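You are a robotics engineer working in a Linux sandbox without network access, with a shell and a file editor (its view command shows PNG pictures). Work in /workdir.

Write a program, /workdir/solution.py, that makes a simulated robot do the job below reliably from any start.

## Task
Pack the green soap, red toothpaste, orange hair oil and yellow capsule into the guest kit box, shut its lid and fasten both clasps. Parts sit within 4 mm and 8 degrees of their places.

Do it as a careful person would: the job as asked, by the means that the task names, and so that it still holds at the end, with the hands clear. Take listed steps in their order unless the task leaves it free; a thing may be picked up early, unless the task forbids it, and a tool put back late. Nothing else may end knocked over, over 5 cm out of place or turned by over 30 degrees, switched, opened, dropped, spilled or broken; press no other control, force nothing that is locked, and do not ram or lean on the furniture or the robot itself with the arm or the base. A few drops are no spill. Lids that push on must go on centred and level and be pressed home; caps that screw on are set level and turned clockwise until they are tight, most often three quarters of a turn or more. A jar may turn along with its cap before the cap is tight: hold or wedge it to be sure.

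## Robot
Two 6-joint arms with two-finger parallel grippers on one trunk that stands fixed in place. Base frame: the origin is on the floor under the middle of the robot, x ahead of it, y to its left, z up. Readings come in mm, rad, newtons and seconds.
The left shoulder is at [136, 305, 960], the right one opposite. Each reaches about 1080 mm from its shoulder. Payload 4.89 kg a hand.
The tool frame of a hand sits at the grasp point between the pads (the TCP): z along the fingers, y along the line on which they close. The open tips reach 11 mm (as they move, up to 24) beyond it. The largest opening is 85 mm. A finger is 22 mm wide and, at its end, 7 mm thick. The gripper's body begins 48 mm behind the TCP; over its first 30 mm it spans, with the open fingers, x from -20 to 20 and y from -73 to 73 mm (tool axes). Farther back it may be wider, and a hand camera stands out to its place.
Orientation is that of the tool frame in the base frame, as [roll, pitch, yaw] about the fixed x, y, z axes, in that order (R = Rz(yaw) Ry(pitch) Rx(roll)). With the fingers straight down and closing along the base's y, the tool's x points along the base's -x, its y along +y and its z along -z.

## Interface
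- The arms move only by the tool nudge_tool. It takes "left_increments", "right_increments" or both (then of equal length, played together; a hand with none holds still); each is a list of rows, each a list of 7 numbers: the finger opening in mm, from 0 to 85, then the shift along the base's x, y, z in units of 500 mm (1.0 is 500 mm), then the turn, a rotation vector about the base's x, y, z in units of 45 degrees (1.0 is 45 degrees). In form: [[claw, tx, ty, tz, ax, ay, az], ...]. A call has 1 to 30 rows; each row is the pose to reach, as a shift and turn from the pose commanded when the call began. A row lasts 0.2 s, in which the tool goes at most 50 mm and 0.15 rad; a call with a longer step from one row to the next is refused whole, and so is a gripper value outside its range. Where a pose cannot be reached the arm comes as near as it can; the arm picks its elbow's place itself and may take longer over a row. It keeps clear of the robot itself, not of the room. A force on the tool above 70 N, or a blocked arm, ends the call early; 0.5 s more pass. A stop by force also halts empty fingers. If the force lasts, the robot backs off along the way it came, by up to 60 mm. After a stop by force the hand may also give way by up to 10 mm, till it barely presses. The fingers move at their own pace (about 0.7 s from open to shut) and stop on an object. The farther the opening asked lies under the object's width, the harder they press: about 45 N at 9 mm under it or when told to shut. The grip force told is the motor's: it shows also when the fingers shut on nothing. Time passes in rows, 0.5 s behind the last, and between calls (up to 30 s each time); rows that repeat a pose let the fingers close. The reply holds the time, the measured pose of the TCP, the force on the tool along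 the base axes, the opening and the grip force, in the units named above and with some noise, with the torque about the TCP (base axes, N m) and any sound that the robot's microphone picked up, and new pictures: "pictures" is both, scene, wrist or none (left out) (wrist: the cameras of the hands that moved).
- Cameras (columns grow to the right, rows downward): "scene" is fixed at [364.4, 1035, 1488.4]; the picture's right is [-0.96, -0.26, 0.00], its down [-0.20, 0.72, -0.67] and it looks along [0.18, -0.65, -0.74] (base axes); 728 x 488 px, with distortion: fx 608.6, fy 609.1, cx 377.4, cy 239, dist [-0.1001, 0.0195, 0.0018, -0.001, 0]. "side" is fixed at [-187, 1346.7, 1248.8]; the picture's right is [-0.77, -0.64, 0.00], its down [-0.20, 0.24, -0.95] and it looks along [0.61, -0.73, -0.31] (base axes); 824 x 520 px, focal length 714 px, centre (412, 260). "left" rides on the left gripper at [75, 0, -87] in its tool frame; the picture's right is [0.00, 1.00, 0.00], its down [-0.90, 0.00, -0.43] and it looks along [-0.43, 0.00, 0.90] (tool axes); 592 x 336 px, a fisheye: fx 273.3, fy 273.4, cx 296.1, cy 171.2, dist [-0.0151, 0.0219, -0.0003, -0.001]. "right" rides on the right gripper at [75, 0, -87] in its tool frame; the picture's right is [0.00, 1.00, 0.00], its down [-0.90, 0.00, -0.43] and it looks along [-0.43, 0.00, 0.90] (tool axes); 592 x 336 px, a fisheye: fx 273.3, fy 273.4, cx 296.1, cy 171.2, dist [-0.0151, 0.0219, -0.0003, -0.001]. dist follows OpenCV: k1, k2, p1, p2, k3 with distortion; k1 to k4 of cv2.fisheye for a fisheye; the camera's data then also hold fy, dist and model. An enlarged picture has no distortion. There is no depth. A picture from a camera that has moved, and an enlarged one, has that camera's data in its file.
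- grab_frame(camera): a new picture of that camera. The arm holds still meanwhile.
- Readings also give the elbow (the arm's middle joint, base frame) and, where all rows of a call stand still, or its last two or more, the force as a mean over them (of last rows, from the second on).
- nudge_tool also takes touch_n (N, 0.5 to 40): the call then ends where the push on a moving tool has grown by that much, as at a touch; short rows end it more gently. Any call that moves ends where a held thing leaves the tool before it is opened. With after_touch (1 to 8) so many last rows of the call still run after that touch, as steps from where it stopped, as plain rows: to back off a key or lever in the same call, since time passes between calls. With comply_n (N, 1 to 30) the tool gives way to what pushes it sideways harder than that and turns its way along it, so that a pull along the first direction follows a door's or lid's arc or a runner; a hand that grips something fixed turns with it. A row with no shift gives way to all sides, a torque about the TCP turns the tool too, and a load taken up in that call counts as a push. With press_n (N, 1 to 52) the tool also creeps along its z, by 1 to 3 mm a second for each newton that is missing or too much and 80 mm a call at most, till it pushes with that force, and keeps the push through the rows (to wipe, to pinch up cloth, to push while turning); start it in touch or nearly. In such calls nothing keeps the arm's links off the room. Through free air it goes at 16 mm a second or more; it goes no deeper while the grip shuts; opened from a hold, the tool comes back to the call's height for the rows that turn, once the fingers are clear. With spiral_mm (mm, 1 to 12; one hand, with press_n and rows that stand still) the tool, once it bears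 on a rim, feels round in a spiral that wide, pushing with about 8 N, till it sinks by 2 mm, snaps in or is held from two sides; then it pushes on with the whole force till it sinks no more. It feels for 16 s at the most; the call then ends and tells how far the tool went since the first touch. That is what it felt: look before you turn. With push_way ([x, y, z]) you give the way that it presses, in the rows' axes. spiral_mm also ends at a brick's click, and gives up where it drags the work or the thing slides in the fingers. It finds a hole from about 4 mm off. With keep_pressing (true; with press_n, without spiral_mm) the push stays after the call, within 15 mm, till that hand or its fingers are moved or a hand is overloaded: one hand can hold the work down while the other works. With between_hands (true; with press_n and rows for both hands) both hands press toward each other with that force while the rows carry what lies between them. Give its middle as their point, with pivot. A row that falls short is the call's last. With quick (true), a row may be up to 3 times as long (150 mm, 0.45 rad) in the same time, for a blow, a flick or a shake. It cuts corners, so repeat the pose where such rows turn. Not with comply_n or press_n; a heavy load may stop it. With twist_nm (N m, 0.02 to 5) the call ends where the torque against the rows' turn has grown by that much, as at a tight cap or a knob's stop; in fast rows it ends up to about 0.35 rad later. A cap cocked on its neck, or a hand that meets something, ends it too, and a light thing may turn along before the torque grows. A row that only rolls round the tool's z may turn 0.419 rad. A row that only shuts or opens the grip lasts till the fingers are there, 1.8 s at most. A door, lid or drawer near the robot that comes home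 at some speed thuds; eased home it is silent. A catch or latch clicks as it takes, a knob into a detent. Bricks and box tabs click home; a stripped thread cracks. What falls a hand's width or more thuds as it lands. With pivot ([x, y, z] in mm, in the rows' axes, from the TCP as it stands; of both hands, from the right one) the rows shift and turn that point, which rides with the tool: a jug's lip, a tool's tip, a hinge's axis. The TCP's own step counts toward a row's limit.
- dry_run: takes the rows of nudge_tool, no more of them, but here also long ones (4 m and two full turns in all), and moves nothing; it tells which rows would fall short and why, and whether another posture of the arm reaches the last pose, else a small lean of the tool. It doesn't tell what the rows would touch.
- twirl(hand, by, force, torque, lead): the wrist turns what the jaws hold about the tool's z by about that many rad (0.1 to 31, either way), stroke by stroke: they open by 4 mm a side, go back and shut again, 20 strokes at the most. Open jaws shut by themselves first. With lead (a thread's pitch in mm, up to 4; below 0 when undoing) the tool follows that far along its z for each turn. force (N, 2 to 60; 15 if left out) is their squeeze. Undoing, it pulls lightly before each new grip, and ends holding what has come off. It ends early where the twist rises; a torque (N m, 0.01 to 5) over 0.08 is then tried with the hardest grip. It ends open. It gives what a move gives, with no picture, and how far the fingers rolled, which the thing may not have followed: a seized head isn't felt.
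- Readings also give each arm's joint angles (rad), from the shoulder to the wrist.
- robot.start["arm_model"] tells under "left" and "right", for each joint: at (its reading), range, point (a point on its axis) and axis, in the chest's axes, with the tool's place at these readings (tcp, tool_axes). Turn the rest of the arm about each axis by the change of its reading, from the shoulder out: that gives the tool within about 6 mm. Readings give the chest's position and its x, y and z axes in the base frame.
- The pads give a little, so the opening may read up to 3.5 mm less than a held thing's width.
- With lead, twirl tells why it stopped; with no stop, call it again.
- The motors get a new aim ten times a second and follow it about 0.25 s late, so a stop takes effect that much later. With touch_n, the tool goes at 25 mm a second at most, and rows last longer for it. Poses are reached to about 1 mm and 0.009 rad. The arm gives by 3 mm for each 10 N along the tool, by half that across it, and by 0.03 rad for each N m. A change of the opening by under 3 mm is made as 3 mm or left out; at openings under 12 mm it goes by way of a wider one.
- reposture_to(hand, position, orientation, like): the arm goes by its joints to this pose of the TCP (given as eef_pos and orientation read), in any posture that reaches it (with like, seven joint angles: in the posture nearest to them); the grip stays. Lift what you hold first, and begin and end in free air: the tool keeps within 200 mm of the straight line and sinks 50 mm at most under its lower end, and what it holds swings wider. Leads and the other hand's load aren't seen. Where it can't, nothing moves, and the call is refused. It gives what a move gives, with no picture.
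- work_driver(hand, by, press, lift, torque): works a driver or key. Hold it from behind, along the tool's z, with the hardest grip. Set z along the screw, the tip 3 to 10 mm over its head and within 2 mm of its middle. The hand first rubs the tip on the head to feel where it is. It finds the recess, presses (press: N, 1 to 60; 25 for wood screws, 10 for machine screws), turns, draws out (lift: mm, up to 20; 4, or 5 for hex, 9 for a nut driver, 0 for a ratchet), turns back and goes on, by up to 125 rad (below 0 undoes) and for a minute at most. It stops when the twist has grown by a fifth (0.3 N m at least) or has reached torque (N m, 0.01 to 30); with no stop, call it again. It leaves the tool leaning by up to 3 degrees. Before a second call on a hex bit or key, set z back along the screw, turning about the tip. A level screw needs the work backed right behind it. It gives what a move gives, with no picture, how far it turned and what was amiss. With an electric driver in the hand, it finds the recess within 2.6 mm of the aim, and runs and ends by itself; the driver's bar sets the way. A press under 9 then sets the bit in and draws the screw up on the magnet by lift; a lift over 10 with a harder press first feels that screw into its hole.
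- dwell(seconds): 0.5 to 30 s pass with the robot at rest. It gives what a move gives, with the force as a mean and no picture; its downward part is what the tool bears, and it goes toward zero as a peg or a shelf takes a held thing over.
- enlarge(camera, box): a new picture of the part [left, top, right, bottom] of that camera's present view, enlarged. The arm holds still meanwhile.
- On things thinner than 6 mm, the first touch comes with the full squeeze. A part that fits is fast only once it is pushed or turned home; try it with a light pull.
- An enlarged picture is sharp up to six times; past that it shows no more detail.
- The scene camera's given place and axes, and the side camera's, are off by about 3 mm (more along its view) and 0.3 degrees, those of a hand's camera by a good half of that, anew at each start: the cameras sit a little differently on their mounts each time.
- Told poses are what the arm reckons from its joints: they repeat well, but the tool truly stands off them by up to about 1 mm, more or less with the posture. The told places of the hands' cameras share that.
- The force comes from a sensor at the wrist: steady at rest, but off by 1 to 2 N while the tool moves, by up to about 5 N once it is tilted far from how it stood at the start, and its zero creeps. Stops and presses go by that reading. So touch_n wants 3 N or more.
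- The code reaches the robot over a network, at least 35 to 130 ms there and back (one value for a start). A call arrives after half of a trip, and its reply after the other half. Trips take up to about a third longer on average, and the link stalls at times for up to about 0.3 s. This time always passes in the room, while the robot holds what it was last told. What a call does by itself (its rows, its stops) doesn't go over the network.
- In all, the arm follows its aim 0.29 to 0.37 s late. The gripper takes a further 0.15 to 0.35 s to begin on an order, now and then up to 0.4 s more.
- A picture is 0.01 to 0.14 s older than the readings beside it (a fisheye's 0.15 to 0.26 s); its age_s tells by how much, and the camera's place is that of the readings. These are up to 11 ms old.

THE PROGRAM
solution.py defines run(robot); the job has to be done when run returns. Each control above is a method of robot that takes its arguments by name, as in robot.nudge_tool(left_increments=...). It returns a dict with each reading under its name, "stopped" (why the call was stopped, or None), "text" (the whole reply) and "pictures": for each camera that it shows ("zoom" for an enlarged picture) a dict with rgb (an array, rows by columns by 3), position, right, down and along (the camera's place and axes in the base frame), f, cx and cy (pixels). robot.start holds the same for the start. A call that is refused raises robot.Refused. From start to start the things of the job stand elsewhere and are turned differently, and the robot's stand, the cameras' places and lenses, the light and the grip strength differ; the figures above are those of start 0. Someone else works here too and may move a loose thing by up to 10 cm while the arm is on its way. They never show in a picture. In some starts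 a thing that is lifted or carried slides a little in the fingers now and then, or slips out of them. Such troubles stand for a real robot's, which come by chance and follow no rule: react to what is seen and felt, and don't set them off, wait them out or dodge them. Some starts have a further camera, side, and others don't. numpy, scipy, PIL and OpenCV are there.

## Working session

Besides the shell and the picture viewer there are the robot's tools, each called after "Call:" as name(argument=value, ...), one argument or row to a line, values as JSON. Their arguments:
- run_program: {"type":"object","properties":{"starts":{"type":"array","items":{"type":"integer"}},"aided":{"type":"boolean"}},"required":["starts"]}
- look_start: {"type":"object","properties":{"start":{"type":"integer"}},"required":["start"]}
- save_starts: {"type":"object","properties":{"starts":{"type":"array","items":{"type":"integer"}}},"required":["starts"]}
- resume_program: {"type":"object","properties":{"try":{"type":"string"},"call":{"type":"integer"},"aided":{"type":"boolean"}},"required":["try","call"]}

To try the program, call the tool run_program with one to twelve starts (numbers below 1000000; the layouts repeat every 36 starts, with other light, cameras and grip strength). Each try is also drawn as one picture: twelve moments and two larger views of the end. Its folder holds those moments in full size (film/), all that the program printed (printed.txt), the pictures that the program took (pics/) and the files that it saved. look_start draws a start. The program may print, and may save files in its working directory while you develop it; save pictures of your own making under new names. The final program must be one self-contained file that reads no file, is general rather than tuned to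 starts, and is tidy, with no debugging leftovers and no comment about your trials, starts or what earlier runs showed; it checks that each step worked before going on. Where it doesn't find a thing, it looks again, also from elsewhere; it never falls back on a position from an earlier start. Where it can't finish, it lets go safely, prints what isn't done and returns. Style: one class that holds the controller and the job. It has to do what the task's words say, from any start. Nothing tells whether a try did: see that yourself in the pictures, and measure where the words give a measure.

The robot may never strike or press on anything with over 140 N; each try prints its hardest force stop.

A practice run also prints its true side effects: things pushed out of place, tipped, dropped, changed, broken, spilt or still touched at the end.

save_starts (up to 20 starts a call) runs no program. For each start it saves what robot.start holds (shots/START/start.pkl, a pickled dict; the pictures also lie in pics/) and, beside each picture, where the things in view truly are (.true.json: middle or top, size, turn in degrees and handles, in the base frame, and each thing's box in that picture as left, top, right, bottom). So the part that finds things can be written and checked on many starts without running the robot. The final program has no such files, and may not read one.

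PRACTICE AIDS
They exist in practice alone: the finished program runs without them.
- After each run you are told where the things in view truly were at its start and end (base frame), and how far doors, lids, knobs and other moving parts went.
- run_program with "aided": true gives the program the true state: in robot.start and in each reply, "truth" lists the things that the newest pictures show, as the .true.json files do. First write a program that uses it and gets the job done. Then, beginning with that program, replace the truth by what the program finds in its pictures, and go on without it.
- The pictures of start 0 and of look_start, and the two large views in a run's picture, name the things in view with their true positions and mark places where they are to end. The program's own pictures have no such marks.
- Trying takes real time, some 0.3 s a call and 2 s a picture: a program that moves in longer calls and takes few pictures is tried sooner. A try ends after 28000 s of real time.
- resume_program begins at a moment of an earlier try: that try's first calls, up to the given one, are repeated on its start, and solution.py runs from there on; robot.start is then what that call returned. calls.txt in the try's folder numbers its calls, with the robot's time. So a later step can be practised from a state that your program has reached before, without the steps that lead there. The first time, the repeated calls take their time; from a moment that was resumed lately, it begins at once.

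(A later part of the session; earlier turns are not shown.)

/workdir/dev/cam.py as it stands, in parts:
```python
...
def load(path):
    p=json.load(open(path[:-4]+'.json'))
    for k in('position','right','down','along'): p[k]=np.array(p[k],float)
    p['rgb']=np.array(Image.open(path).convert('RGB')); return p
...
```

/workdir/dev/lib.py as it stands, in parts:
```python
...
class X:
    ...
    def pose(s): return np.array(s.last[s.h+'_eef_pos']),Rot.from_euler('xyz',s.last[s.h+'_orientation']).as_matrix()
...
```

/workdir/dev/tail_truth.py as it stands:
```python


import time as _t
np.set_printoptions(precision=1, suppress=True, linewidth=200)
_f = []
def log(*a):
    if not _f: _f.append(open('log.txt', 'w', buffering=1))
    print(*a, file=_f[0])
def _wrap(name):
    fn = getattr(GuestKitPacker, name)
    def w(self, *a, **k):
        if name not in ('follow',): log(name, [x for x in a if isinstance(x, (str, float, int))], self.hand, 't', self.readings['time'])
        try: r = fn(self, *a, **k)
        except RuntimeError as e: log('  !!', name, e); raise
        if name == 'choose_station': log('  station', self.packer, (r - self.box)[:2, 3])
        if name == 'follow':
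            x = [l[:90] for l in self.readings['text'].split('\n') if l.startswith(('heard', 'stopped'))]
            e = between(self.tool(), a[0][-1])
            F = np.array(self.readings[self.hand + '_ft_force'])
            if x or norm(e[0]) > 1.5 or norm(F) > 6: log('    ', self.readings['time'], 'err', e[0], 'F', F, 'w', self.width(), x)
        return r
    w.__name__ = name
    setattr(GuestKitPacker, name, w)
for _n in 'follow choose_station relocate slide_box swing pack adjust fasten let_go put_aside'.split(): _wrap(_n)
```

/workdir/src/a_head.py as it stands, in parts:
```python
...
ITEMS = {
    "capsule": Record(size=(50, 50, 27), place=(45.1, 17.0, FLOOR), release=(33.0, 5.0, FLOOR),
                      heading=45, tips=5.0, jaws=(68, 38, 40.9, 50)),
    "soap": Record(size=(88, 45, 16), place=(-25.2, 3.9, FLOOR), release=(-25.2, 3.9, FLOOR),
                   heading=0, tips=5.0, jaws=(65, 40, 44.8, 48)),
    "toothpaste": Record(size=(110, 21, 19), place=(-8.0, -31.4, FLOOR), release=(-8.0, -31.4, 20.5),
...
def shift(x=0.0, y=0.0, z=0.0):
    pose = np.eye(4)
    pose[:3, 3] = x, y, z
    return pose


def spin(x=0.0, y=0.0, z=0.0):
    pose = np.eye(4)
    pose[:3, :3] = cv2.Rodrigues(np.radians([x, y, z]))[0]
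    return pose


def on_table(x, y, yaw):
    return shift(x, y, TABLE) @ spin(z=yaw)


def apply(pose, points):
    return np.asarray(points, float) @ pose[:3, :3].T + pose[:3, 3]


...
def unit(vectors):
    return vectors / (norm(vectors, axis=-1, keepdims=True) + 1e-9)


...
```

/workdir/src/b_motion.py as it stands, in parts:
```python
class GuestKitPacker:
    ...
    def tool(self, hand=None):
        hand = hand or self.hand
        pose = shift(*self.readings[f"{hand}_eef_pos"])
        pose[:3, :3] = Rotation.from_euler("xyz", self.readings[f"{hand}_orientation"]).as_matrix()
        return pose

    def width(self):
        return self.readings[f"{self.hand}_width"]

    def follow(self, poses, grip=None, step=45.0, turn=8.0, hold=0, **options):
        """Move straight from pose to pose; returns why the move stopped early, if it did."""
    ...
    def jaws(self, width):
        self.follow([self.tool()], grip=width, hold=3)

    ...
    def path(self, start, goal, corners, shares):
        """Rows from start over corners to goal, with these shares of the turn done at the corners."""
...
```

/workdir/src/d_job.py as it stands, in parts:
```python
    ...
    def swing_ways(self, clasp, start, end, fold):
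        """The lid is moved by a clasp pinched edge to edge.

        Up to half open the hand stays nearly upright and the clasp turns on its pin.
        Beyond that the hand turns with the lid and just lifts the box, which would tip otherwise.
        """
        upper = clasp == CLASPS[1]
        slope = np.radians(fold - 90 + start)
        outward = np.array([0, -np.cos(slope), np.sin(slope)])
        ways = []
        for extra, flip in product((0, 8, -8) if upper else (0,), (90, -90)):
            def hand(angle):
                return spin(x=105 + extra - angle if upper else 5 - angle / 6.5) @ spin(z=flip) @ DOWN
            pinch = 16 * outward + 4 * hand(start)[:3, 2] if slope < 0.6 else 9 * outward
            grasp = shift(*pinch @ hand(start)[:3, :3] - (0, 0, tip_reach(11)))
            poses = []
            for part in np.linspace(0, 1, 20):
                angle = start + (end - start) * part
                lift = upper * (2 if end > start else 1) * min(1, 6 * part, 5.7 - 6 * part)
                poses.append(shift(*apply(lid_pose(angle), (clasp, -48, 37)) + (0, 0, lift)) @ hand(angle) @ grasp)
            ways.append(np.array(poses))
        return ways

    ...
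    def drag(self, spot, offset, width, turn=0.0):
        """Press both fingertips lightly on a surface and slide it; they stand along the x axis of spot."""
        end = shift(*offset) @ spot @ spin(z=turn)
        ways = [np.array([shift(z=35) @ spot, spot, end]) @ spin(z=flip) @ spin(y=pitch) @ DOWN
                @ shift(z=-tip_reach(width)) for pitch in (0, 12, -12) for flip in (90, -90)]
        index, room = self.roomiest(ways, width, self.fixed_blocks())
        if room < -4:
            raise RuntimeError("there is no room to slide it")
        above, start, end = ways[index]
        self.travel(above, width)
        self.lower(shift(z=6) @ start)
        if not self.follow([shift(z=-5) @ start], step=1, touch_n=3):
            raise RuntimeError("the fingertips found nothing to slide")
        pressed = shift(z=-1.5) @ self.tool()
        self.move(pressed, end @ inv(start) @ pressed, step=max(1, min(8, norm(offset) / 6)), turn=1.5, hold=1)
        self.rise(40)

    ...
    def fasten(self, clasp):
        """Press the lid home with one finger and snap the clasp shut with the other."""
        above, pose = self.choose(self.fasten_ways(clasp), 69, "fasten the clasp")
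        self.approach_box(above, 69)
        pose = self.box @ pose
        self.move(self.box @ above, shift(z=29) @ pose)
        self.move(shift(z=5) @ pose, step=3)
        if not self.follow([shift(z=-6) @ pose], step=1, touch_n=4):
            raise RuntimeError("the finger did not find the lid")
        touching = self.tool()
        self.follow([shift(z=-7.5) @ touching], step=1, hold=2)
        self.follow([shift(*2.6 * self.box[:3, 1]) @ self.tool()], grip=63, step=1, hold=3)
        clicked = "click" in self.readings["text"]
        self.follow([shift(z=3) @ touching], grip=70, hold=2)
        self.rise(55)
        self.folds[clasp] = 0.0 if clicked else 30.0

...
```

```bash
cd /workdir && for s in 37 47 48; do echo == $s; grep -v "  pic" runs/014_start$s/log.txt | sed 's/the force on the tool changed by as much as was asked; the//; s/(left hand)//; s/(right hand)//' | sed -n '/^pack/,$p' | grep -v "^pack\|^swing" | cut -c1-150; done; grep "  pic" runs/014_start37/log.txt | tail -6 | cut -c1-70
```

```text
== 37
adjust ['capsule'] left t 114.7
     217.2 err [ 0.1 -0.1 -2.1] F [-0.4  0.1  5. ] w 12.9 []
     220.7 err [0.5 0.2 2.3] F [-1.3 -0.7  0.2] w 29.9 []
     234.0 err [-0.5  0.2 -0.6] F [-1.4  0.6  3.9] w 12.9 ['heard: thud']
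fasten [42.0] left t 239.3
     255.7 err [-0.3 -0.1 -5.6] F [-0.7 -0.3  2.2] w 69.7 ['stopped in row 10 :  ']
     258.4 err [-0.3  0.1 -5.7] F [ 0.1 -0.2 13.6] w 71.5 []
     260.8 err [-0.5 -0.6 -1.4] F [ 1.5  0.5 16.6] w 66.7 []
     262.1 err [1.9 1.4 3.9] F [-2.7  1.8  9. ] w 71.5 []
     263.5 err [-0.7 -0.3  3.1] F [-0.8 -0.3  0.2] w 69.9 []
fasten [-42.0] left t 263.5
     271.3 err [-0.2  0.1 -4.9] F [-1.1 -0.9  2.1] w 70.4 ['stopped in row 10 :  ']
     273.9 err [-0.6  0.2 -5.9] F [-0.2 -0.1 13.1] w 72.0 []
     276.4 err [ 0.5 -0.1 -5. ] F [-0.9 -0.4  4.6] w 59.6 ['heard: click', 'stopped in row 6 : the held thing left the tool; the commanded pose is now
     277.7 err [-0.4  0.   2. ] F [-0.8  0.   0.5] w 69.9 []
let_go [] left t 281.0
fasten [42.0] left t 285.6
     294.4 err [-0.6 -0.4 -5.5] F [-1.1  0.2  2.4] w 69.2 ['stopped in row 10 :  ']
     297.0 err [-0.1  0.1 -5.7] F [ 0.   0.4 14.2] w 71.3 []
     299.4 err [ 1.7  0.2 -3.8] F [-1.  -0.5  0.7] w 62.8 ['heard: click', 'stopped in row 5 : the held thing left the tool; the commanded pose is now
== 47
adjust ['capsule'] right t 97.0
     207.1 err [-0.3 -1.7 -1.1] F [-0.8  0.4  2.3] w 12.8 []
     209.1 err [0.7 1.4 0.7] F [-1.4 -0.4 -0.7] w 29.6 []
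     225.4 err [-0.1 -0.1 -0.4] F [0.8 0.8 0.2] w 12.8 ['heard: thud']
fasten [42.0] right t 230.9
     242.0 err [-0.3  0.4 -6.3] F [ 0.3 -0.4  0. ] w 69.5 ['stopped in row 9 :  ']
     244.7 err [-0.3 -0.5 -5.6] F [-2.8  0.9 13.2] w 70.7 []
     246.9 err [-0.8  0.7 -3.9] F [-0.5 -0.2  4.3] w 60.4 ['heard: click', 'stopped in row 5 : the held thing left the tool; the commanded pose is now
fasten [-42.0] right t 249.8
     258.2 err [-0.5 -0.5 -5.7] F [-0.2 -0.4  0.9] w 70.4 ['stopped in row 10 : ']
     261.0 err [ 0.2  0.6 -6.4] F [-1.7  0.3 14.5] w 69.5 []
     262.7 err [-0.9  0.4 -3.1] F [ 0.3  0.3 -0.3] w 63.2 ['heard: click', 'stopped in row 2 : the held thing left the tool; the commanded pose is now
slide_box [] right t 267.6
     276.4 err [-0.2 -0.5 -6.2] F [0.6 0.3 1.1] w 70.4 ['stopped in row 8 :  ']
     278.7 err [ 0.1  0.  -1.2] F [-0.7  2.8  5.4] w 70.4 []
== 48
adjust ['capsule'] left t 121.8
     213.5 err [-0.  -0.1 -0.4] F [-0.3 -0.3  0.4] w 27.3 ['stopped in row 5 :  c']
     232.7 err [ 0.1  0.2 -1.5] F [-0.2  1.8  2. ] w 12.8 []
     234.6 err [-0.9 -0.4  1.3] F [0.2 1.1 0. ] w 30.0 []
     254.6 err [-0.2 -0.5 -0. ] F [-0.5 -0.8  0.6] w 12.8 ['heard: thud']
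fasten [42.0] left t 260.2
     271.6 err [-0.1  0.1 -5.2] F [0.2 0.8 0.8] w 69.5 ['stopped in row 10 :  ']
     274.3 err [-1.  0. -6.] F [-0.9  1.1 11.2] w 71.6 []
     277.1 err [ 1.8  0.4 -2.8] F [-0.6  1.1  3.4] w 63.6 ['heard: click', 'stopped in row 2 : the held thing left the tool; the commanded pose is now
fasten [-42.0] left t 279.9
     288.3 err [ 0.1 -0.1 -5.2] F [0.7 0.  2.4] w 69.3 ['stopped in row 11 :  ']
     291.8 err [-0.6 -0.1 -5.8] F [-0.7  2.8 14.6] w 71.2 []
     294.2 err [-1.3  0.7 -3.2] F [ 0.6  0.5 -0.4] w 63.2 ['heard: click', 'stopped in row 6 : the held thing left the tool; the commanded pose is now
  pic 33 box box [714.  46.] 106 0 lid -0.0 [33.9, 92.0] {'capsule': (
  pic 34 clasps box [716.  46.] 106 0 lid -0.0 [33.9, -0.0] {'capsule'
  pic 35 inspect box [716.  46.] 106 0 lid -0.0 [33.9, -0.0] {'capsule
  pic 36 scene2 box [716.  46.] 106 0 lid -0.0 [33.9, -0.0] {'capsule'
  pic 37 box box [716.  46.] 106 0 lid -0.0 [33.9, -0.0] {'capsule': (
  pic 38 clasps box [715.  46.] 106 0 lid -0.0 [-0.0, -0.0] {'capsule'
```

```bash
cd /workdir && cat > dev/ed.py <<'E'
def sub(f,a,b,n=1):
    f='/workdir/src/'+f+'.py' if '/' not in f else f
    s=open(f).read(); assert s.count(a)>=1,('missing',a[:60]); assert n==0 or s.count(a)==n,('many',s.count(a),a[:60]); open(f,'w').write(s.replace(a,b))
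def fn(f,name,text):
    "replace a whole method"
    import re
    f='/workdir/src/'+f+'.py'; s=open(f).read(); a=s.index(f'    def {name}(')
    m=re.search(r'\n    (def |# [A-Z])|\n\ndef |\Z',s[a+10:]); b=a+10+m.start()
    open(f,'w').write(s[:a]+(text.strip('\n')+'\n' if text else '')+s[b+(0 if text else 1):])
E
python3 - <<'E'
import sys; sys.path.insert(0,'dev')
from ed import *
fn('b_motion','lower','''
    def feel(self, pose, step, force):
        """Move down to a pose till a touch that comes twice at one height; returns whether there was one."""
        height = np.inf
        while self.follow([pose], step=step, touch_n=force):
            if self.held and self.width() < ITEMS[self.held.name].jaws[1] + 0.7:
                raise RuntimeError(f"the {self.held.name} slipped")
            if self.tool()[2, 3] > height - 1:
                return True
            height, step = self.tool()[2, 3], min(step, 2)
        return False

    def lower(self, pose, slack=2.0):
        """Move down to a pose gently; a touch more than slack above it is a failure."""
        if self.follow([pose], step=5, touch_n=5) and self.tool()[2, 3] > pose[2, 3] + 1:
            self.feel(pose, 3, 5)
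        if self.tool()[2, 3] > pose[2, 3] + slack:
            raise RuntimeError("the hand met something on its way down")
''')
sub('d_job','if not self.follow([shift(z=-5) @ start], step=1, touch_n=3):','if not self.feel(shift(z=-5) @ start, 1, 3):')
sub('d_job','if not self.follow([shift(z=-6) @ pose], step=1, touch_n=4):','if not self.feel(shift(z=-6) @ pose, 1, 4):')
sub('d_job','''        self.follow([shift(*2.6 * self.box[:3, 1]) @ self.tool()], grip=63, step=1, hold=3)
        clicked = "click" in self.readings["text"]
''','''        for width, inward in ((63, 2.6), (59, 1.7)):
            self.follow([shift(*inward * self.box[:3, 1]) @ self.tool()], grip=width, step=1, hold=3)
            clicked = "click" in self.readings["text"]
            if clicked:
                break
''')
sub('d_job','for part in np.linspace(0, 1, 20):','for part in np.sin(np.linspace(0, np.pi / 2, 30)):')
E
cat src/a_head.py src/b_motion.py src/c_stub.py src/d_job.py dev/tail_truth.py > solution.py
```

```text
(no output)
```

Call:
run_program(
  starts=[41,43,49,51,52,53,56,74],
  aided=true,
)

```text
start 41: the program ran to its end; ended at 420 s after 229 calls; force stops 0; side effects: none; picture: runs/015_start41/film.png
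truly, at the start (base frame, mm): guest kit box middle [673.0, 130.0, 756.0], turned 153.0 degrees; red toothpaste carton middle [946.0, 142.0, 749.0], turned -47.0 degrees; green wrapped soap middle [734.0, -13.0, 748.0], turned -123.0 degrees; yellow coffee capsule middle [561.0, -177.0, 753.0], turned 113.0 degrees; orange hair oil bottle middle [612.0, -70.0, 748.0], turned 142.0 degrees; guest box lid middle [672.0, 129.0, 780.0], turned to -0.0 degrees (shut 0.0, open 170.0); leaflet middle [858.0, -162.0, 873.0], turned -132.0 degrees
truly, at the end (base frame, mm): guest kit box middle [679.0, 140.0, 756.0], turned 153.0 degrees; red toothpaste carton middle [700.0, 163.0, 753.0], turned -27.0 degrees; green wrapped soap middle [699.0, 124.0, 752.0], turned 154.0 degrees; yellow coffee capsule middle [629.0, 143.0, 757.0], turned 136.0 degrees; orange hair oil bottle middle [695.0, 135.0, 768.0], turned 153.0 degrees
truly, parts that move: guest box lid turns from 0 (shut) to 170 (open) degrees: -0 at the start, -0 to 125.6 on the way, -0 at the end; left clasp turns from 0 (shut) to 95 (open) degrees: 95 at the start, -0 to 95 on the way, -0 at the end; right clasp turns from 0 (shut) to 95 (open) degrees: 95 at the start, -0 to 95 on the way, -0 at the end
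fill: the hand met something on its way down
fill: the hand met something on its way down
fill: the hand met something on its way down
fill: the hand met something on its way down
The guest kit is packed and fastened.

start 43: the program ran to its end; ended at 357 s after 184 calls; force stops 0; side effects: none; picture: runs/015_start43/film.png
truly, at the start (base frame, mm): guest kit box middle [502.0, -550.0, 756.0], turned 10.0 degrees; red toothpaste carton middle [676.0, -433.0, 749.0], turned 102.0 degrees; green wrapped soap middle [793.0, -508.0, 748.0], turned -177.0 degrees; yellow coffee capsule middle [453.0, -391.0, 753.0], turned 53.0 degrees; orange hair oil bottle middle [326.0, -503.0, 748.0], turned 136.0 degrees; guest box lid middle [502.0, -548.0, 780.0], turned to -0.0 degrees (shut 0.0, open 170.0); left clasp middle [471.0, -613.0, 780.0], turned to 95.0 degrees (shut 0.0, open 95.0); leaflet middle [482.0, -760.0, 873.0], turned 180.0 degrees
truly, at the end (base frame, mm): guest kit box middle [504.0, -544.0, 756.0], turned 11.0 degrees; red toothpaste carton middle [502.0, -575.0, 753.0], turned 12.0 degrees; green wrapped soap middle [478.0, -544.0, 752.0], turned -169.0 degrees; yellow coffee capsule middle [544.0, -517.0, 757.0], turned 108.0 degrees; orange hair oil bottle middle [487.0, -550.0, 768.0], turned 11.0 degrees; guest box lid middle [504.0, -542.0, 780.0], turned to -0.0 degrees (shut 0.0, open 170.0); left clasp middle [472.0, -599.0, 766.0], turned to -0.0 degrees (shut 0.0, open 95.0); ink pad middle [500.0, 580.0, 748.0], turned -90.0 degrees; right clasp middle [555.0, -583.0, 766.0], turned to -0.0 degrees (shut 0.0, open 95.0); leaflet middle [482.0, -760.0, 873.0], turned 180.0 degrees
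truly, parts that move: guest box lid turns from 0 (shut) to 170 (open) degrees: -0 at the start, -0 to 126 on the way, -0 at the end; left clasp turns from 0 (shut) to 95 (open) degrees: 95 at the start, -0 to 95 on the way, -0 at the end; right clasp turns from 0 (shut) to 95 (open) degrees: 95 at the start, -0 to 95 on the way, -0 at the end
fill: the hand met something on its way down
The guest kit is packed and fastened.

start 49: the program ran to its end; ended at 272 s after 146 calls; force stops 0; side effects: none; picture: runs/015_start49/film.png
truly, at the start (base frame, mm): guest kit box middle [817.0, 103.0, 756.0], turned -48.0 degrees; red toothpaste carton middle [756.0, 242.0, 749.0], turned -135.0 degrees; green wrapped soap middle [900.0, 235.0, 748.0], turned 2.0 degrees; yellow coffee capsule middle [684.0, -60.0, 753.0], turned -68.0 degrees; orange hair oil bottle middle [649.0, 48.0, 748.0], turned 59.0 degrees; guest box lid middle [818.0, 104.0, 780.0], turned to -0.0 degrees (shut 0.0, open 170.0); leaflet middle [927.0, -78.0, 873.0], turned -136.0 degrees
truly, at the end (base frame, mm): guest kit box middle [815.0, 101.0, 756.0], turned -48.0 degrees; red toothpaste carton middle [788.0, 87.0, 753.0], turned 132.0 degrees; green wrapped soap middle [802.0, 124.0, 752.0], turned -47.0 degrees; yellow coffee capsule middle [860.0, 80.0, 757.0], turned -67.0 degrees; orange hair oil bottle middle [801.0, 112.0, 768.0], turned -48.0 degrees
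truly, parts that move: guest box lid turns from 0 (shut) to 170 (open) degrees: -0 at the start, -0 to 123.8 on the way, -0 at the end; right clasp turns from 0 (shut) to 95 (open) degrees: 95 at the start, -0 to 95 on the way, -0 at the end; left clasp turns from 0 (shut) to 95 (open) degrees: 95 at the start, -0 to 95 on the way, -0 at the end
The guest kit is packed and fastened.

start 51: the program ran to its end; ended at 374 s after 192 calls; force stops 0; side effects: none; picture: runs/015_start51/film.png
truly, at the start (base frame, mm): guest kit box middle [714.0, -10.0, 756.0], turned 63.0 degrees; red toothpaste carton middle [791.0, 119.0, 749.0], turned -59.0 degrees; green wrapped soap middle [965.0, 164.0, 748.0], turned 13.0 degrees; yellow coffee capsule middle [587.0, -143.0, 753.0], turned -75.0 degrees; orange hair oil bottle middle [555.0, 66.0, 748.0], turned 51.0 degrees; leaflet middle [847.0, -138.0, 873.0], turned -133.0 degrees; guest box lid middle [712.0, -9.0, 780.0], turned to -0.0 degrees (shut 0.0, open 170.0)
truly, at the end (base frame, mm): guest kit box middle [721.0, -10.0, 756.0], turned 64.0 degrees; red toothpaste carton middle [745.0, -30.0, 753.0], turned -116.0 degrees; green wrapped soap middle [706.0, -31.0, 752.0], turned 64.0 degrees; yellow coffee capsule middle [723.0, 39.0, 757.0], turned -151.0 degrees; orange hair oil bottle middle [716.0, -26.0, 768.0], turned 64.0 degrees
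truly, parts that move: guest box lid turns from 0 (shut) to 170 (open) degrees: -0 at the start, -0 to 125.4 on the way, -0 at the end; right clasp turns from 0 (shut) to 95 (open) degrees: 95 at the start, -0 to 95 on the way, -0 at the end; left clasp turns from 0 (shut) to 95 (open) degrees: 95 at the start, -0 to 95 on the way, -0 at the end
fasten_clasps: a clasp is still open
The guest kit is packed and fastened.

start 52: the program ran to its end; ended at 402 s after 235 calls; force stops 0; side effects: none; picture: runs/015_start52/film.png
truly, at the start (base frame, mm): guest kit box middle [671.0, 160.0, 756.0], turned 66.0 degrees; red toothpaste carton middle [731.0, 371.0, 749.0], turned -133.0 degrees; green wrapped soap middle [817.0, 254.0, 748.0], turned 58.0 degrees; yellow coffee capsule middle [493.0, 108.0, 753.0], turned 49.0 degrees; orange hair oil bottle middle [482.0, -16.0, 748.0], turned -160.0 degrees; leaflet middle [813.0, -51.0, 873.0], turned -132.0 degrees; guest box lid middle [670.0, 161.0, 780.0], turned to -0.0 degrees (shut 0.0, open 170.0)
truly, at the end (base frame, mm): guest kit box middle [688.0, 159.0, 756.0], turned 67.0 degrees; red toothpaste carton middle [712.0, 140.0, 753.0], turned -114.0 degrees; green wrapped soap middle [673.0, 137.0, 752.0], turned 66.0 degrees; yellow coffee capsule middle [689.0, 209.0, 757.0], turned -19.0 degrees; orange hair oil bottle middle [684.0, 141.0, 768.0], turned 67.0 degrees
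truly, parts that move: guest box lid turns from 0 (shut) to 170 (open) degrees: -0 at the start, -0 to 134 on the way, -0 at the end; right clasp turns from 0 (shut) to 95 (open) degrees: 95 at the start, -0 to 95 on the way, -0 at the end; left clasp turns from 0 (shut) to 95 (open) degrees: 95 at the start, -0 to 95 on the way, -0 at the end
fill: the hand met something on its way down
fill: the hand met something on its way down
fill: the hand met something on its way down
fill: the hand met something on its way down
fill: the hand met something on its way down
The guest kit is packed and fastened.

start 53: the program ran to its end; ended at 336 s after 173 calls; force stops 0; side effects: none; picture: runs/015_start53/film.png
truly, at the start (base frame, mm): guest kit box middle [661.0, -75.0, 756.0], turned -168.0 degrees; red toothpaste carton middle [863.0, 287.0, 749.0], turned -25.0 degrees; green wrapped soap middle [1009.0, 177.0, 748.0], turned 131.0 degrees; yellow coffee capsule middle [690.0, 199.0, 753.0], turned -54.0 degrees; orange hair oil bottle middle [759.0, 147.0, 748.0], turned -144.0 degrees; guest box lid middle [661.0, -77.0, 780.0], turned to -0.0 degrees (shut 0.0, open 170.0); leaflet middle [895.0, -124.0, 873.0], turned -137.0 degrees
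truly, at the end (base frame, mm): guest kit box middle [666.0, -76.0, 756.0], turned -167.0 degrees; red toothpaste carton middle [667.0, -45.0, 753.0], turned 13.0 degrees; green wrapped soap middle [691.0, -76.0, 752.0], turned -167.0 degrees; yellow coffee capsule middle [626.0, -104.0, 757.0], turned 4.0 degrees; orange hair oil bottle middle [682.0, -70.0, 768.0], turned -167.0 degrees
truly, parts that move: guest box lid turns from 0 (shut) to 170 (open) degrees: -0 at the start, -0 to 123.5 on the way, -0 at the end; left clasp turns from 0 (shut) to 95 (open) degrees: 95 at the start, -0 to 95 on the way, -0 at the end; right clasp turns from 0 (shut) to 95 (open) degrees: 95 at the start, -0 to 95 on the way, -0 at the end
The guest kit is packed and fastened.

start 56: the program ran to its end; ended at 273 s after 144 calls; force stops 0; side effects: none; picture: runs/015_start56/film.png
truly, at the start (base frame, mm): guest kit box middle [601.0, -9.0, 756.0], turned -136.0 degrees; red toothpaste carton middle [696.0, 184.0, 749.0], turned 35.0 degrees; green wrapped soap middle [829.0, 343.0, 748.0], turned -169.0 degrees; yellow coffee capsule middle [543.0, 121.0, 753.0], turned -46.0 degrees; orange hair oil bottle middle [464.0, -61.0, 748.0], turned -79.0 degrees; leaflet middle [765.0, -134.0, 873.0], turned -138.0 degrees; guest box lid middle [602.0, -10.0, 780.0], turned to -0.0 degrees (shut 0.0, open 170.0); right clasp middle [531.0, 2.0, 780.0], turned to 95.0 degrees (shut 0.0, open 95.0)
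truly, at the end (base frame, mm): guest kit box middle [594.0, 8.0, 756.0], turned -136.0 degrees; red toothpaste carton middle [580.0, 35.0, 753.0], turned 44.0 degrees; green wrapped soap middle [616.0, 22.0, 752.0], turned -135.0 degrees; yellow coffee capsule middle [576.0, -37.0, 757.0], turned -137.0 degrees; orange hair oil bottle middle [605.0, 21.0, 768.0], turned -136.0 degrees
truly, parts that move: guest box lid turns from 0 (shut) to 170 (open) degrees: -0 at the start, -0 to 126.1 on the way, -0 at the end; right clasp turns from 0 (shut) to 95 (open) degrees: 95 at the start, -0 to 95 on the way, -0 at the end; left clasp turns from 0 (shut) to 95 (open) degrees: 95 at the start, -0 to 95 on the way, -0 at the end
The guest kit is packed and fastened.

start 74: the program ran to its end; ended at 151 s after 80 calls; force stops 0; side effects: gk soap on the floor; picture: runs/015_start74/film.png
truly, at the start (base frame, mm): guest kit box middle [682.0, 122.0, 756.0], turned 25.0 degrees; red toothpaste carton middle [791.0, 248.0, 749.0], turned -112.0 degrees; green wrapped soap middle [873.0, 154.0, 748.0], turned 47.0 degrees; yellow coffee capsule middle [554.0, -78.0, 753.0], turned 50.0 degrees; orange hair oil bottle middle [517.0, 24.0, 748.0], turned -19.0 degrees; guest box lid middle [682.0, 123.0, 780.0], turned to -0.0 degrees (shut 0.0, open 170.0); right clasp middle [745.0, 88.0, 780.0], turned to 95.0 degrees (shut 0.0, open 95.0)
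truly, at the end (base frame, mm): 
truly, parts that move: guest box lid turns from 0 (shut) to 170 (open) degrees: -0 at the start, -0 to -0 on the way, -0 at the end; right clasp turns from 0 (shut) to 95 (open) degrees: 95 at the start, 95 to 95 on the way, 95 at the end; left clasp turns from 0 (shut) to 95 (open) degrees: 95 at the start, 95 to 95 on the way, 95 at the end
prepare: the fingers have no room at the toothpaste
prepare: the fingers did not get the soap
prepare: the fingers did not get the soap
prepare: the fingers did not get the soap
prepare: the fingers did not get the soap
prepare: the fingers did not get the soap
Stopped: prepare failed 6 times.
Not done: packing the capsule, packing the soap, packing the toothpaste, packing the hair oil, shutting the lid, fastening the clasps.
```

```bash
cd /workdir && cat > dev/lg.sh <<'E'
#!/bin/bash
sed 's/the force on the tool changed by as much as was asked.*/touch/; s/(left hand)//; s/(right hand)//; s/; the commanded pose.*//; s/stopped in //; s/\.0\b//g; s/'"'"'//g' $1/log.txt
E
chmod +x dev/lg.sh; for s in 41 43 52; do echo == $s; dev/lg.sh runs/015_start$s | grep -B4 '!!' | cut -c1-190 | head -20; done; echo; dev/lg.sh runs/015_start74 | head -14 | cut -c1-170;  dev/lg.sh runs/015_start51 | sed -n '/^fasten/,$p' | cut -c1-90 | head -18; python3 -c "
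import pickle
print(pickle.load(open('runs/015_start74/v004.pkl','rb'))['truth'].keys())"
```

```text
== 41
  pic 17 box box [672. 130.] 153 0 lid 123.9 [39.1, 95] {capsule: ([-12, -12.9, 0.5], 0), soap: [808, 37], toothpaste: [922, 142], hair oil: [612, -70]}
     136.3 err [  0.6  -0.5 -23. ] F [0.8 0.  1.2] w 22 [row 6 : touch
     137.5 err [ -0.1  -0.4 -22.9] F [ 1.  -0.1  2. ] w 22 [row 3 : touch
     138.9 err [ -0.2  -0.4 -22.9] F [ 1.  -0.3  1.4] w 22 [row 4 : touch
  !! adjust the hand met something on its way down
--
  pic 26 box box [673. 136.] 154 0 lid 125.4 [39.1, 95] {capsule: ([0.7, 1.6, 0.5], 0), soap: ([0.2, 0.2, 0.5], 0), toothpaste: ([0.5, -0.4, 38.5], 0), hair oil: [612, -70]}
     204.9 err [ -0.4   0.6 -10.5] F [ 0.2 -0.3  0.5] w 20.8 [row 5 : touch
     206.2 err [-0.6  0.6 -9.7] F [0.4 0.  0.2] w 21.2 [row 3 : touch
     207.5 err [-0.7  0.1 -9.5] F [ 0.4 -0.2  0.9] w 21.2 [row 4 : touch
  !! pack the hand met something on its way down
--
  pic 30 box box [674. 136.] 154 0 lid 125.4 [39.1, 95] {capsule: ([1.2, 0.7, 0.5], 0), soap: ([0.6, -0.7, 0.5], 0), toothpaste: ([-0.4, -0.9, 38.5], 0), hair oil: [612, -70]}
     234.6 err [  0.1  -0.3 -10.4] F [ 0.5 -0.3  0.2] w 20.8 [row 5 : touch
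     235.7 err [-0.  -0.2 -9.9] F [ 0.1 -0.3  1.1] w 20.8 [row 3 : touch
     237 err [ 0.2 -0.1 -9.6] F [ 0.  -0.6  0.8] w 21.2 [row 3 : touch
  !! pack the hand met something on its way down
--
  pic 34 box box [674. 136.] 154 0 lid 125.5 [39.1, 95] {capsule: ([1.2, 0.7, 0.5], 0), soap: ([0.6, -0.7, 0.5], 0), toothpaste: ([0.5, -0.4, 38.5], 0), hair oil: [612, -70]}
     264.6 err [ -0.3  -0.3 -10.2] F [ 0.  -0.5  0.5] w 20.8 [row 5 : touch
== 43
  pic 26 box box [ 502. -543.] 11 0 lid 125.9 [40.3, 94.5] {capsule: ([-0.7, 0.4, 0.5], 0), soap: ([-0.3, -0.4, 0.5], 0), toothpaste: ([0.1, -0.1, 0.5], 0), hair oil: ([0.6, -0.3, 16.5], 0)}
     225.9 err [ 0.1  0.1 -3.8] F [-0.1 -0.4 -0.7] w 27.3 [row 5 : touch
     227.2 err [-0.1  0.1 -3.5] F [ 0.  -0.3  0.1] w 27.3 [row 2 : touch
     228.5 err [-0.2  0.  -3.1] F [-0.2 -0.3 -0.4] w 27.3 [row 2 : touch
  !! pack the hand met something on its way down
== 52
  pic 16 box box [672. 161.] 67 0 lid 124.5 [40.3, 93.7] {capsule: ([-11.6, -13, 0.5], 0), soap: [817, 254], toothpaste: [731, 371], hair oil: [482, -16]}
     112.9 err [  0.7   0.2 -22.6] F [-0.5 -0.1  1.3] w 22.5 [row 6 : touch
     114 err [  0.6   0.2 -22.6] F [-1.3 -0.3  2.7] w 22.5 [row 3 : touch
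     115.3 err [ -0.3   0.3 -22.6] F [-0.6  0.   1.7] w 22.5 [row 4 : touch
  !! adjust the hand met something on its way down
--
  pic 19 box box [676. 162.] 67 0 lid 124.8 [40.3, 93.7] {capsule: ([-11.6, -13, 0.5], 0), soap: [817, 254], toothpaste: [731, 371], hair oil: [482, -16]}
     126.4 err [ -0.    0.3 -22.5] F [ 0.2 -0.1  1.3] w 22 [row 6 : touch
     127.5 err [ -0.2   0.3 -22.5] F [-0.2 -0.2  1.6] w 22 [row 3 : touch
     128.8 err [ -0.2   0.2 -22.5] F [-0.4 -0.4  1.5] w 22 [row 3 : touch
  !! adjust the hand met something on its way down
--
  pic 28 box box [678. 162.] 67 0 lid 131.3 [40.3, 93.7] {capsule: ([0, 0.6, 0.5], 0), soap: ([-0.9, -0.2, 0.5], 0), toothpaste: ([-0.6, -0.9, 38.5], 0), hair oil: [482, -16]}
     191.5 err [ -0.6   0.4 -10.6] F [0.  0.3 0. ] w 20.8 [row 5 : touch
     192.6 err [ -0.7   0.3 -10.6] F [-0.4 -0.1  1. ] w 20.8 [row 3 : touch
     194 err [ -0.6   0.3 -10.6] F [0.2 0.1 1.1] w 20.8 [row 3 : touch
  !! pack the hand met something on its way down
--
  pic 32 box box [678. 162.] 67 0 lid 131.3 [40.3, 93.7] {capsule: ([0, 0.6, 0.5], 0), soap: ([0, 0.2, 0.5], 0), toothpaste: ([0.3, -0.5, 38.5], 0), hair oil: [482, -16]}
     221.2 err [ -0.3   0.1 -10.5] F [-0.6  0.3  0.9] w 20.8 [row 5 : touch

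  pic 1 scene box [681. 123.] 25 0 lid -0 [95, None] {capsule: [554, -78], soap: [873, 154], toothpaste: [791, 248], hair oil: [517, 24]}
  pic 2 side box [681. 123.] 25 0 lid -0 [95, None] {capsule: [554, -78], soap: [873, 154], toothpaste: [791, 248], hair oil: [517, 24]}
  pic 3 park box [681. 123.] 25 0 lid -0 [95, None] {capsule: [554, -78], soap: [873, 154], toothpaste: [791, 248], hair oil: [517, 24]}
  pic 4 park box [681. 123.] 25 0 lid -0 [95, None] {capsule: [554, -78], soap: [873, 154], toothpaste: [791, 248], hair oil: [517, 24]}
choose_station [] left t 5.1
  station left [0. 0.]
  pic 5 calib box [681. 123.] 25 0 lid -0 [95, 95] {capsule: [554, -78], soap: [873, 154], toothpaste: [791, 248], hair oil: [517, 24]}
  pic 6 calib box [681. 123.] 25 0 lid -0 [95, 95] {capsule: [554, -78], soap: [873, 154], toothpaste: [791, 248], hair oil: [517, 24]}
  pic 7 calib box [681. 123.] 25 0 lid -0 [95, 95] {capsule: [554, -78], soap: [873, 154], toothpaste: [791, 248], hair oil: [517, 24]}
choose_station [] left t 21
  station left [0. 0.]
relocate [soap] left t 21
  pic 8 item soap box [681. 123.] 25 0 lid -0 [95, 95] {capsule: [554, -78], soap: [873, 154], toothpaste: [791, 248], hair oil: [517, 24]}
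put_aside [] left t 36
fasten [42] left t 278.4
  pic 33 box box [684.  21.] 64 0 lid -0 [95, 90.3] {capsule: ([-0.2, 1.2, 0.5], 0), soap:
     290.2 err [ 0.6 -0.  -4.4] F [-0.8  1.4  2.4] w 69.7 [row 11 : touch
     291.7 err [ 0.5 -0.  -4.5] F [-0.9  1.3  2.4] w 69.7 [row 5 : touch
     294.5 err [-0.7  0.2 -6. ] F [-0.4  1.1 14.5] w 71.5 []
     296.9 err [-0.3  0.1 -1.2] F [ 2.3  0.4 14.8] w 67.6 []
     298.7 err [ 0.9 -0.2 -3.6] F [-1.1  1.8  4. ] w 59.5 [heard: click, row 4 : the held 
     300.1 err [-1.  -0.3  1.6] F [-0.3  1.7  0.3] w 70.5 []
fasten [-42] left t 301.7
  pic 34 box box [685.  20.] 64 0 lid -0 [-0, 90.3] {capsule: ([0.7, 1.6, 0.5], 0), soap: 
     310.3 err [ 0.1 -0.  -4.8] F [-0.8  1.8  4. ] w 68.9 [row 11 : touch
     311.9 err [ 0.3  0.2 -4.7] F [-0.3  1.6  3.2] w 68.9 [row 5 : touch
     314.7 err [-0.7  0.6 -6. ] F [-1.4  2.1 14.5] w 70.7 []
     317.1 err [-0.5 -0.2 -0.9] F [ 1.8 -1.2 15.9] w 67.6 []
     319 err [ 0.4  0.2 -1.2] F [ 2.   0.2 18.2] w 66 []
     320.3 err [ 0.5 -0.5  4. ] F [-1.1  2.1 11.1] w 72 []
     322 err [ 0.1 -0.1  4. ] F [-0.1  1.4  0.6] w 69.9 []
  pic 35 clasps box [683.  22.] 64 0 lid -0 [-0, 25.9] {capsule: ([0.3, 0.3, 0.5], 0), soa
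dict_keys(['guest kit box', 'red toothpaste carton', 'green wrapped soap', 'yellow coffee capsule', 'orange hair oil bottle', 'guest box lid', 'right clasp'])
```

```bash
cd /workdir
cat > dev/data.py <<'E'
import pickle,glob,cv2,numpy as np
def load(f):
    d=pickle.load(open(f,'rb')); d['pic']['rgb']=cv2.imdecode(d['pic']['rgb'],1); d['file']=f; return d
def views(tag=None,runs='01[45]*'):
    for f in sorted(glob.glob(f'/workdir/runs/{runs}/v*.pkl')):
        if 'start74' in f and int(f[-7:-4])>8: continue
        d=pickle.load(open(f,'rb'))
        if tag is None or d['tag'].startswith(tag): yield load(f)
def mont(ims,cols,w,out='/workdir/dev/a.png'):
    ims=[cv2.resize(i if i.ndim==3 else np.dstack([i]*3),(w,int(i.shape[0]*w/i.shape[1])),interpolation=cv2.INTER_AREA) for i in ims]; h=max(i.shape[0] for i in ims)
    M=np.zeros((h*((len(ims)+cols-1)//cols),w*cols,3),np.uint8)
    for k,i in enumerate(ims): M[k//cols*h:k//cols*h+i.shape[0],k%cols*w:k%cols*w+w]=i
    cv2.imwrite(out,M[...,::-1])
E
cd dev && python3 -c "
from data import *
V=list(views(runs='015_start56'))
print([(d['tag'],round(d['pic']['f'])) for d in V])
mont([d['pic']['rgb'] for d in V],8,240)"
```

```text
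[('scene', 486), ('side', 714), ('park', 138), ('park', 138), ('calib', 569), ('calib', 414), ('calib', 483), ('inspect', 570), ('box', 488), ('inspect', 325), ('box', 372), ('inspect', 519), ('item capsule', 572), ('box', 328), ('inspect', 399), ('box', 320), ('inspect', 311), ('item soap', 703), ('box', 278), ('inspect', 405), ('item toothpaste', 629), ('box', 314), ('inspect', 406), ('item hair oil', 635), ('box', 280), ('inspect', 407), ('box', 469), ('inspect', 326), ('box', 479), ('inspect', 568), ('box', 515), ('box', 574), ('clasps', 657)]
```

View /workdir/dev/a.png

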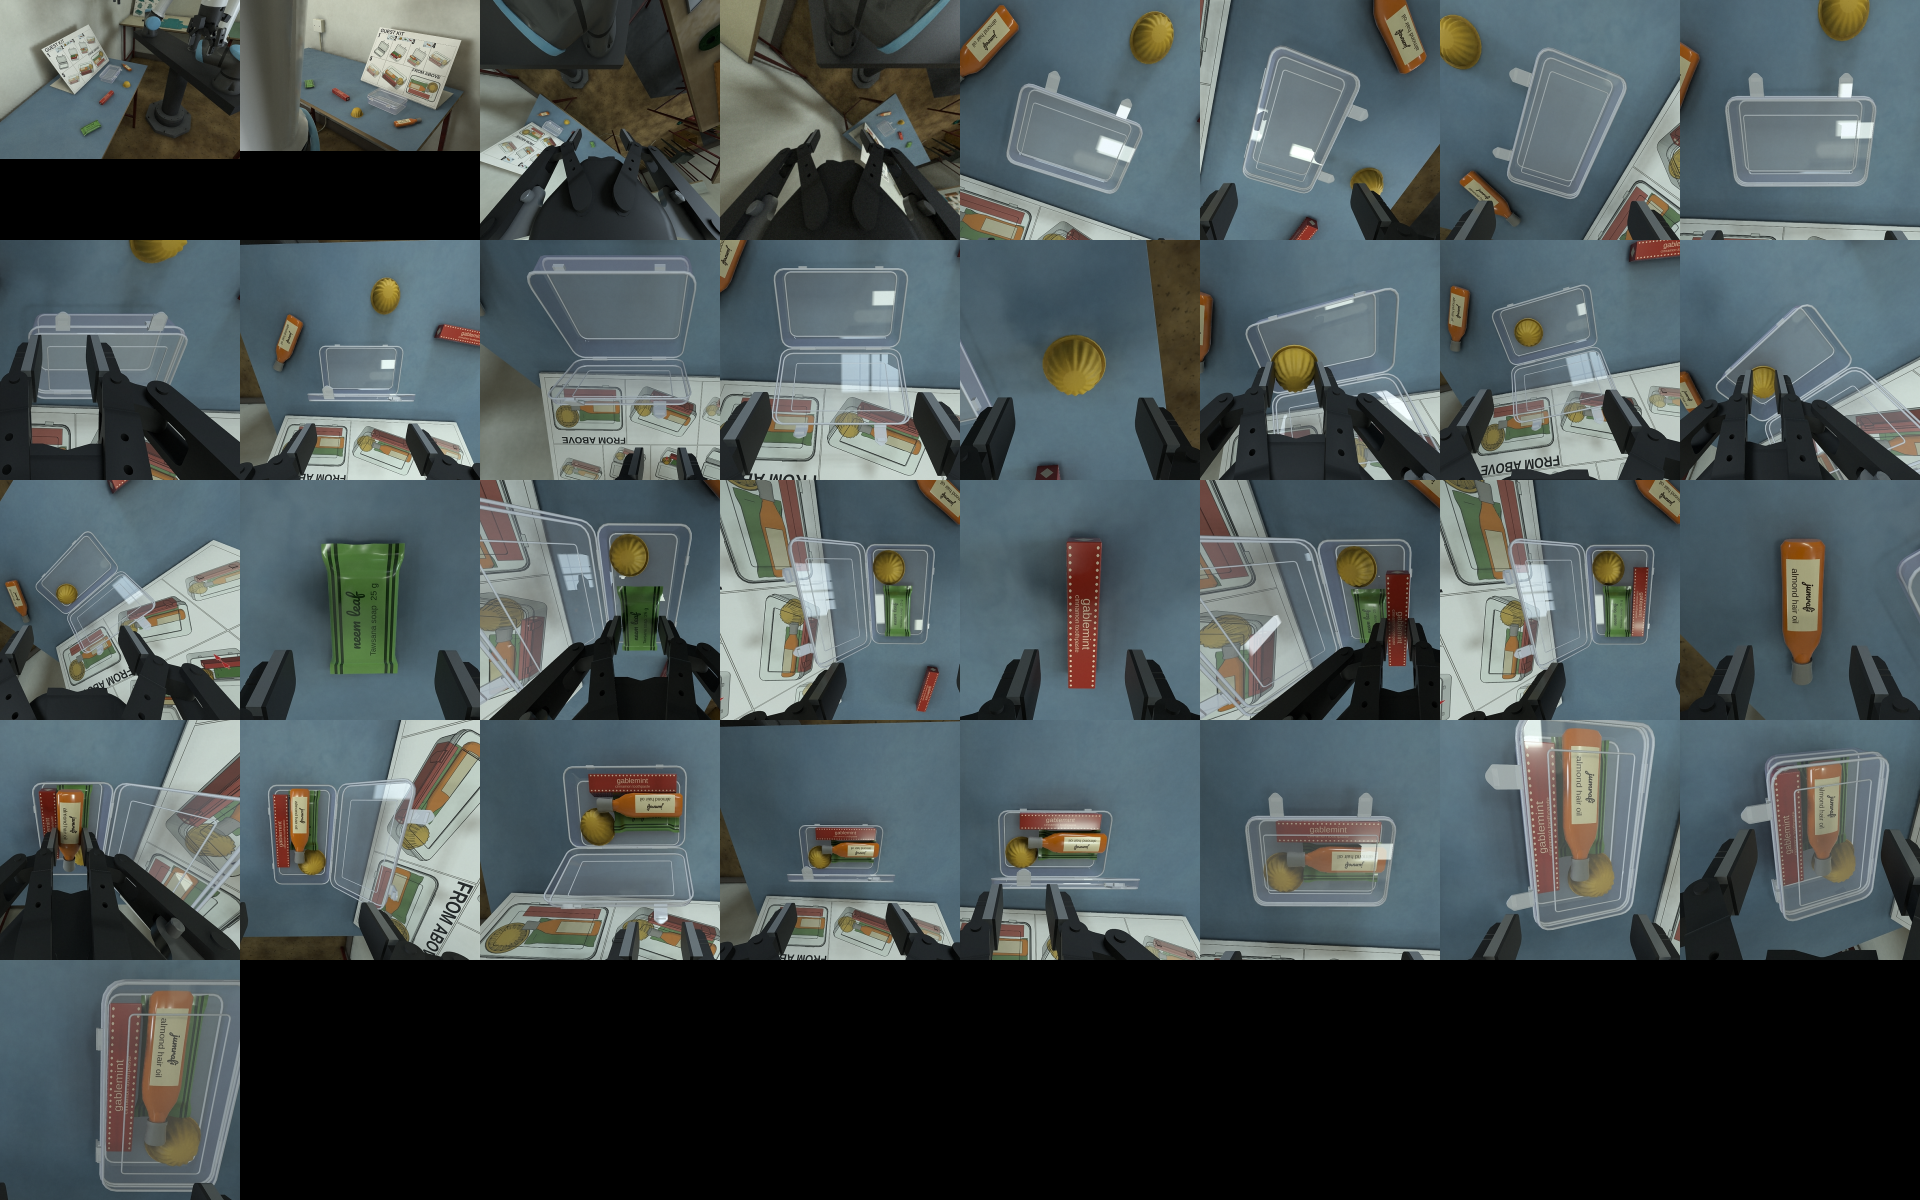

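```bash
cd /workdir && cat > src/a_vis.py <<'E'
def outline(half_x, half_y, radius, z, spacing=4.0):
    """A rounded rectangle as short segments, anticlockwise."""
    angles = np.radians([90 * corner + step for corner in range(4) for step in range(0, 91, 10)])
    signs = np.repeat([(1, 1), (-1, 1), (-1, -1), (1, -1)], 10, axis=0)
    corners = signs * (half_x - radius, half_y - radius) + radius * np.c_[np.cos(angles), np.sin(angles)]
    return segments(np.c_[corners, np.full(40, z)], spacing)


def segments(corners, spacing):
    """A closed polygon cut into segments of about equal length."""
    ring = np.vstack([corners, corners[:1]])
    way = np.r_[0, np.cumsum(norm(np.diff(ring, axis=0), axis=1))]
    stops = np.linspace(0, way[-1], int(way[-1] / spacing) + 1)
    points = np.stack([np.interp(stops, way, column) for column in ring.T], 1)
    return np.stack([points[:-1], points[1:]], 1)


def project(view, local):
    """The pixels of points that are given in the camera's frame."""
    return local[..., :2] / np.maximum(local[..., 2:], 1.0) * view.f + view.centre


def sample(image, pixels):
    flat = np.clip(pixels, -9, 9999).astype(np.float32).reshape(len(pixels), -1, 2)
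    return cv2.remap(image, flat, None, cv2.INTER_LINEAR).reshape(pixels.shape[:-1] + image.shape[2:])


def nudged(pose, change):
    """A pose changed in its own frame by x, y, yaw and, if given, z, roll and pitch."""
    x, y, yaw, z, roll, pitch = np.r_[change, np.zeros(6 - len(change))]
    return pose @ shift(x, y, z) @ spin(roll, pitch, yaw)


E
cat > src/c_fit.py <<'E'
    # Fitting models to edges

    def match_edges(self, part, state, reach):
        """Seek the edge of each segment of a part up to reach mm to either side."""
        view = part.view
        local = apply(part.pose(state), part.segments)
        ends = project(view, local)
        scale = view.f / np.maximum(local[..., 2].mean(1), 20)
        normals = unit(ends[:, 1] - ends[:, 0])[:, ::-1] * (1, -1)
        grain = max(0.2, 0.3 / np.median(scale))
        offsets = np.arange(-int(reach / grain) - 10, int(reach / grain) + 11) * grain
        across = offsets[:, None] * (normals * scale[:, None])[:, None]
        lines = [across + (ends[:, :1] * share + ends[:, 1:] * (1 - share)) for share in (0.2, 0.5, 0.8)]
        profile = ndimage.gaussian_filter1d(sum(sample(part.image, line) for line in lines) / 3, 2.0, axis=1)
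        if part.ridge:
            strength = profile - np.maximum(np.roll(profile, 8, 1), np.roll(profile, -8, 1))
            strength = np.where(profile >= ndimage.maximum_filter1d(profile, 7, axis=1) - 0.03, strength, 0) / 0.08
        else:
            strength = (np.roll(profile, 3, 1) - np.roll(profile, -3, 1)) / 0.25
        free = ndimage.minimum_filter1d(sample(view.free, lines[1]), 13, axis=1) > 0
        strength = np.where(free & (abs(offsets) <= reach), strength, 0)
        peaks = (strength >= ndimage.maximum_filter1d(strength, 9, axis=1)) & (strength > 1)
        best = np.argmax(peaks * np.minimum(strength, 3) / (1 + 2 * (offsets / reach) ** 2), axis=1)
        found = peaks.any(1)
        return Record(part=part, points=part.segments.mean(1)[found], normals=(normals / scale[:, None])[found],
                      pixels=lines[1][np.arange(len(best)), best][found], visible=free[:, len(offsets) // 2].sum())

    def fit(self, parts, spread, reaches=(5, 3, 2, 1.2), state=None):
        """Least squares on edges. parts(state) lists what is to be seen, spread is the prior of the state.

        Returns the state, its uncertainty and the share of the visible segments that lie on an edge.
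        """
        spread = np.array(spread, float)
        state = np.zeros(len(spread)) if state is None else np.array(state, float)
        for reach in reaches:
            matches = [self.match_edges(part, state, reach) for part in parts(state)]

            def misses(trial):
                return np.concatenate([((project(m.part.view, apply(m.part.pose(trial), m.points)) - m.pixels)
                                        * m.normals).sum(1) for m in matches])

            for tolerance in reach * np.array([1, 0.5, 0.3, 0.3]):
                miss = misses(state)
                slopes = np.stack([(misses(state + step) - miss) / 0.01 for step in 0.01 * np.eye(len(state))], 1)
                weighted = slopes.T / (1 + (miss / tolerance) ** 2) ** 2
                information = weighted @ slopes + np.diag(spread ** -2)
                state = state - np.linalg.solve(information, weighted @ miss + state / spread ** 2)
        share = (abs(misses(state)) < reach / 2).sum() / max(20, sum(m.visible for m in matches))
        return Record(state=state, doubt=np.sqrt(np.diag(inv(information))), share=share)

E
cat > dev/geo.py <<'E'
import sys; sys.path.insert(0,'/workdir/dev')
from data import *
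exec(open('/workdir/src/a_head.py').read()+open('/workdir/src/a_vis.py').read()+'class F:\n'+open('/workdir/src/c_fit.py').read())
np.set_printoptions(precision=2,suppress=True,linewidth=200)
def mk(d):
    p=d['pic']; pose=shift(*p['position']); pose[:3,:3]=np.transpose([p['right'],p['down'],p['along']])
    v=Record(rgb=p['rgb'],pose=pose,f=p['f'],centre=np.array([p['cx'],p['cy']])-.5,free=np.ones(p['rgb'].shape[:2],np.uint8))
    v.white=np.log(p['rgb'].min(2).astype(np.float32)+25); return v
def tbox(d): b=d['truth']['guest kit box']; return on_table(*b['centre'][:2],b['yaw'])@shift(y=1.5)
E
cd dev && python3 - <<'E'
from geo import *
V=list(views(runs='015_start56')); ims=[]
for k in (6,10,28+2):
    im=V[k]['pic']['rgb']; ims.append(cv2.resize(np.clip(im*1.35,0,255).astype(np.uint8),None,fx=1.1,fy=1.1,interpolation=cv2.INTER_CUBIC))
ims[0]=cv2.resize(ims[0][110:560,130:580],(651,651),interpolation=cv2.INTER_CUBIC);ims[1]=cv2.resize(ims[1][20:500,115:595],(651,651),interpolation=cv2.INTER_CUBIC)
mont(ims,3,651)
E
```

```text
(no output)
```

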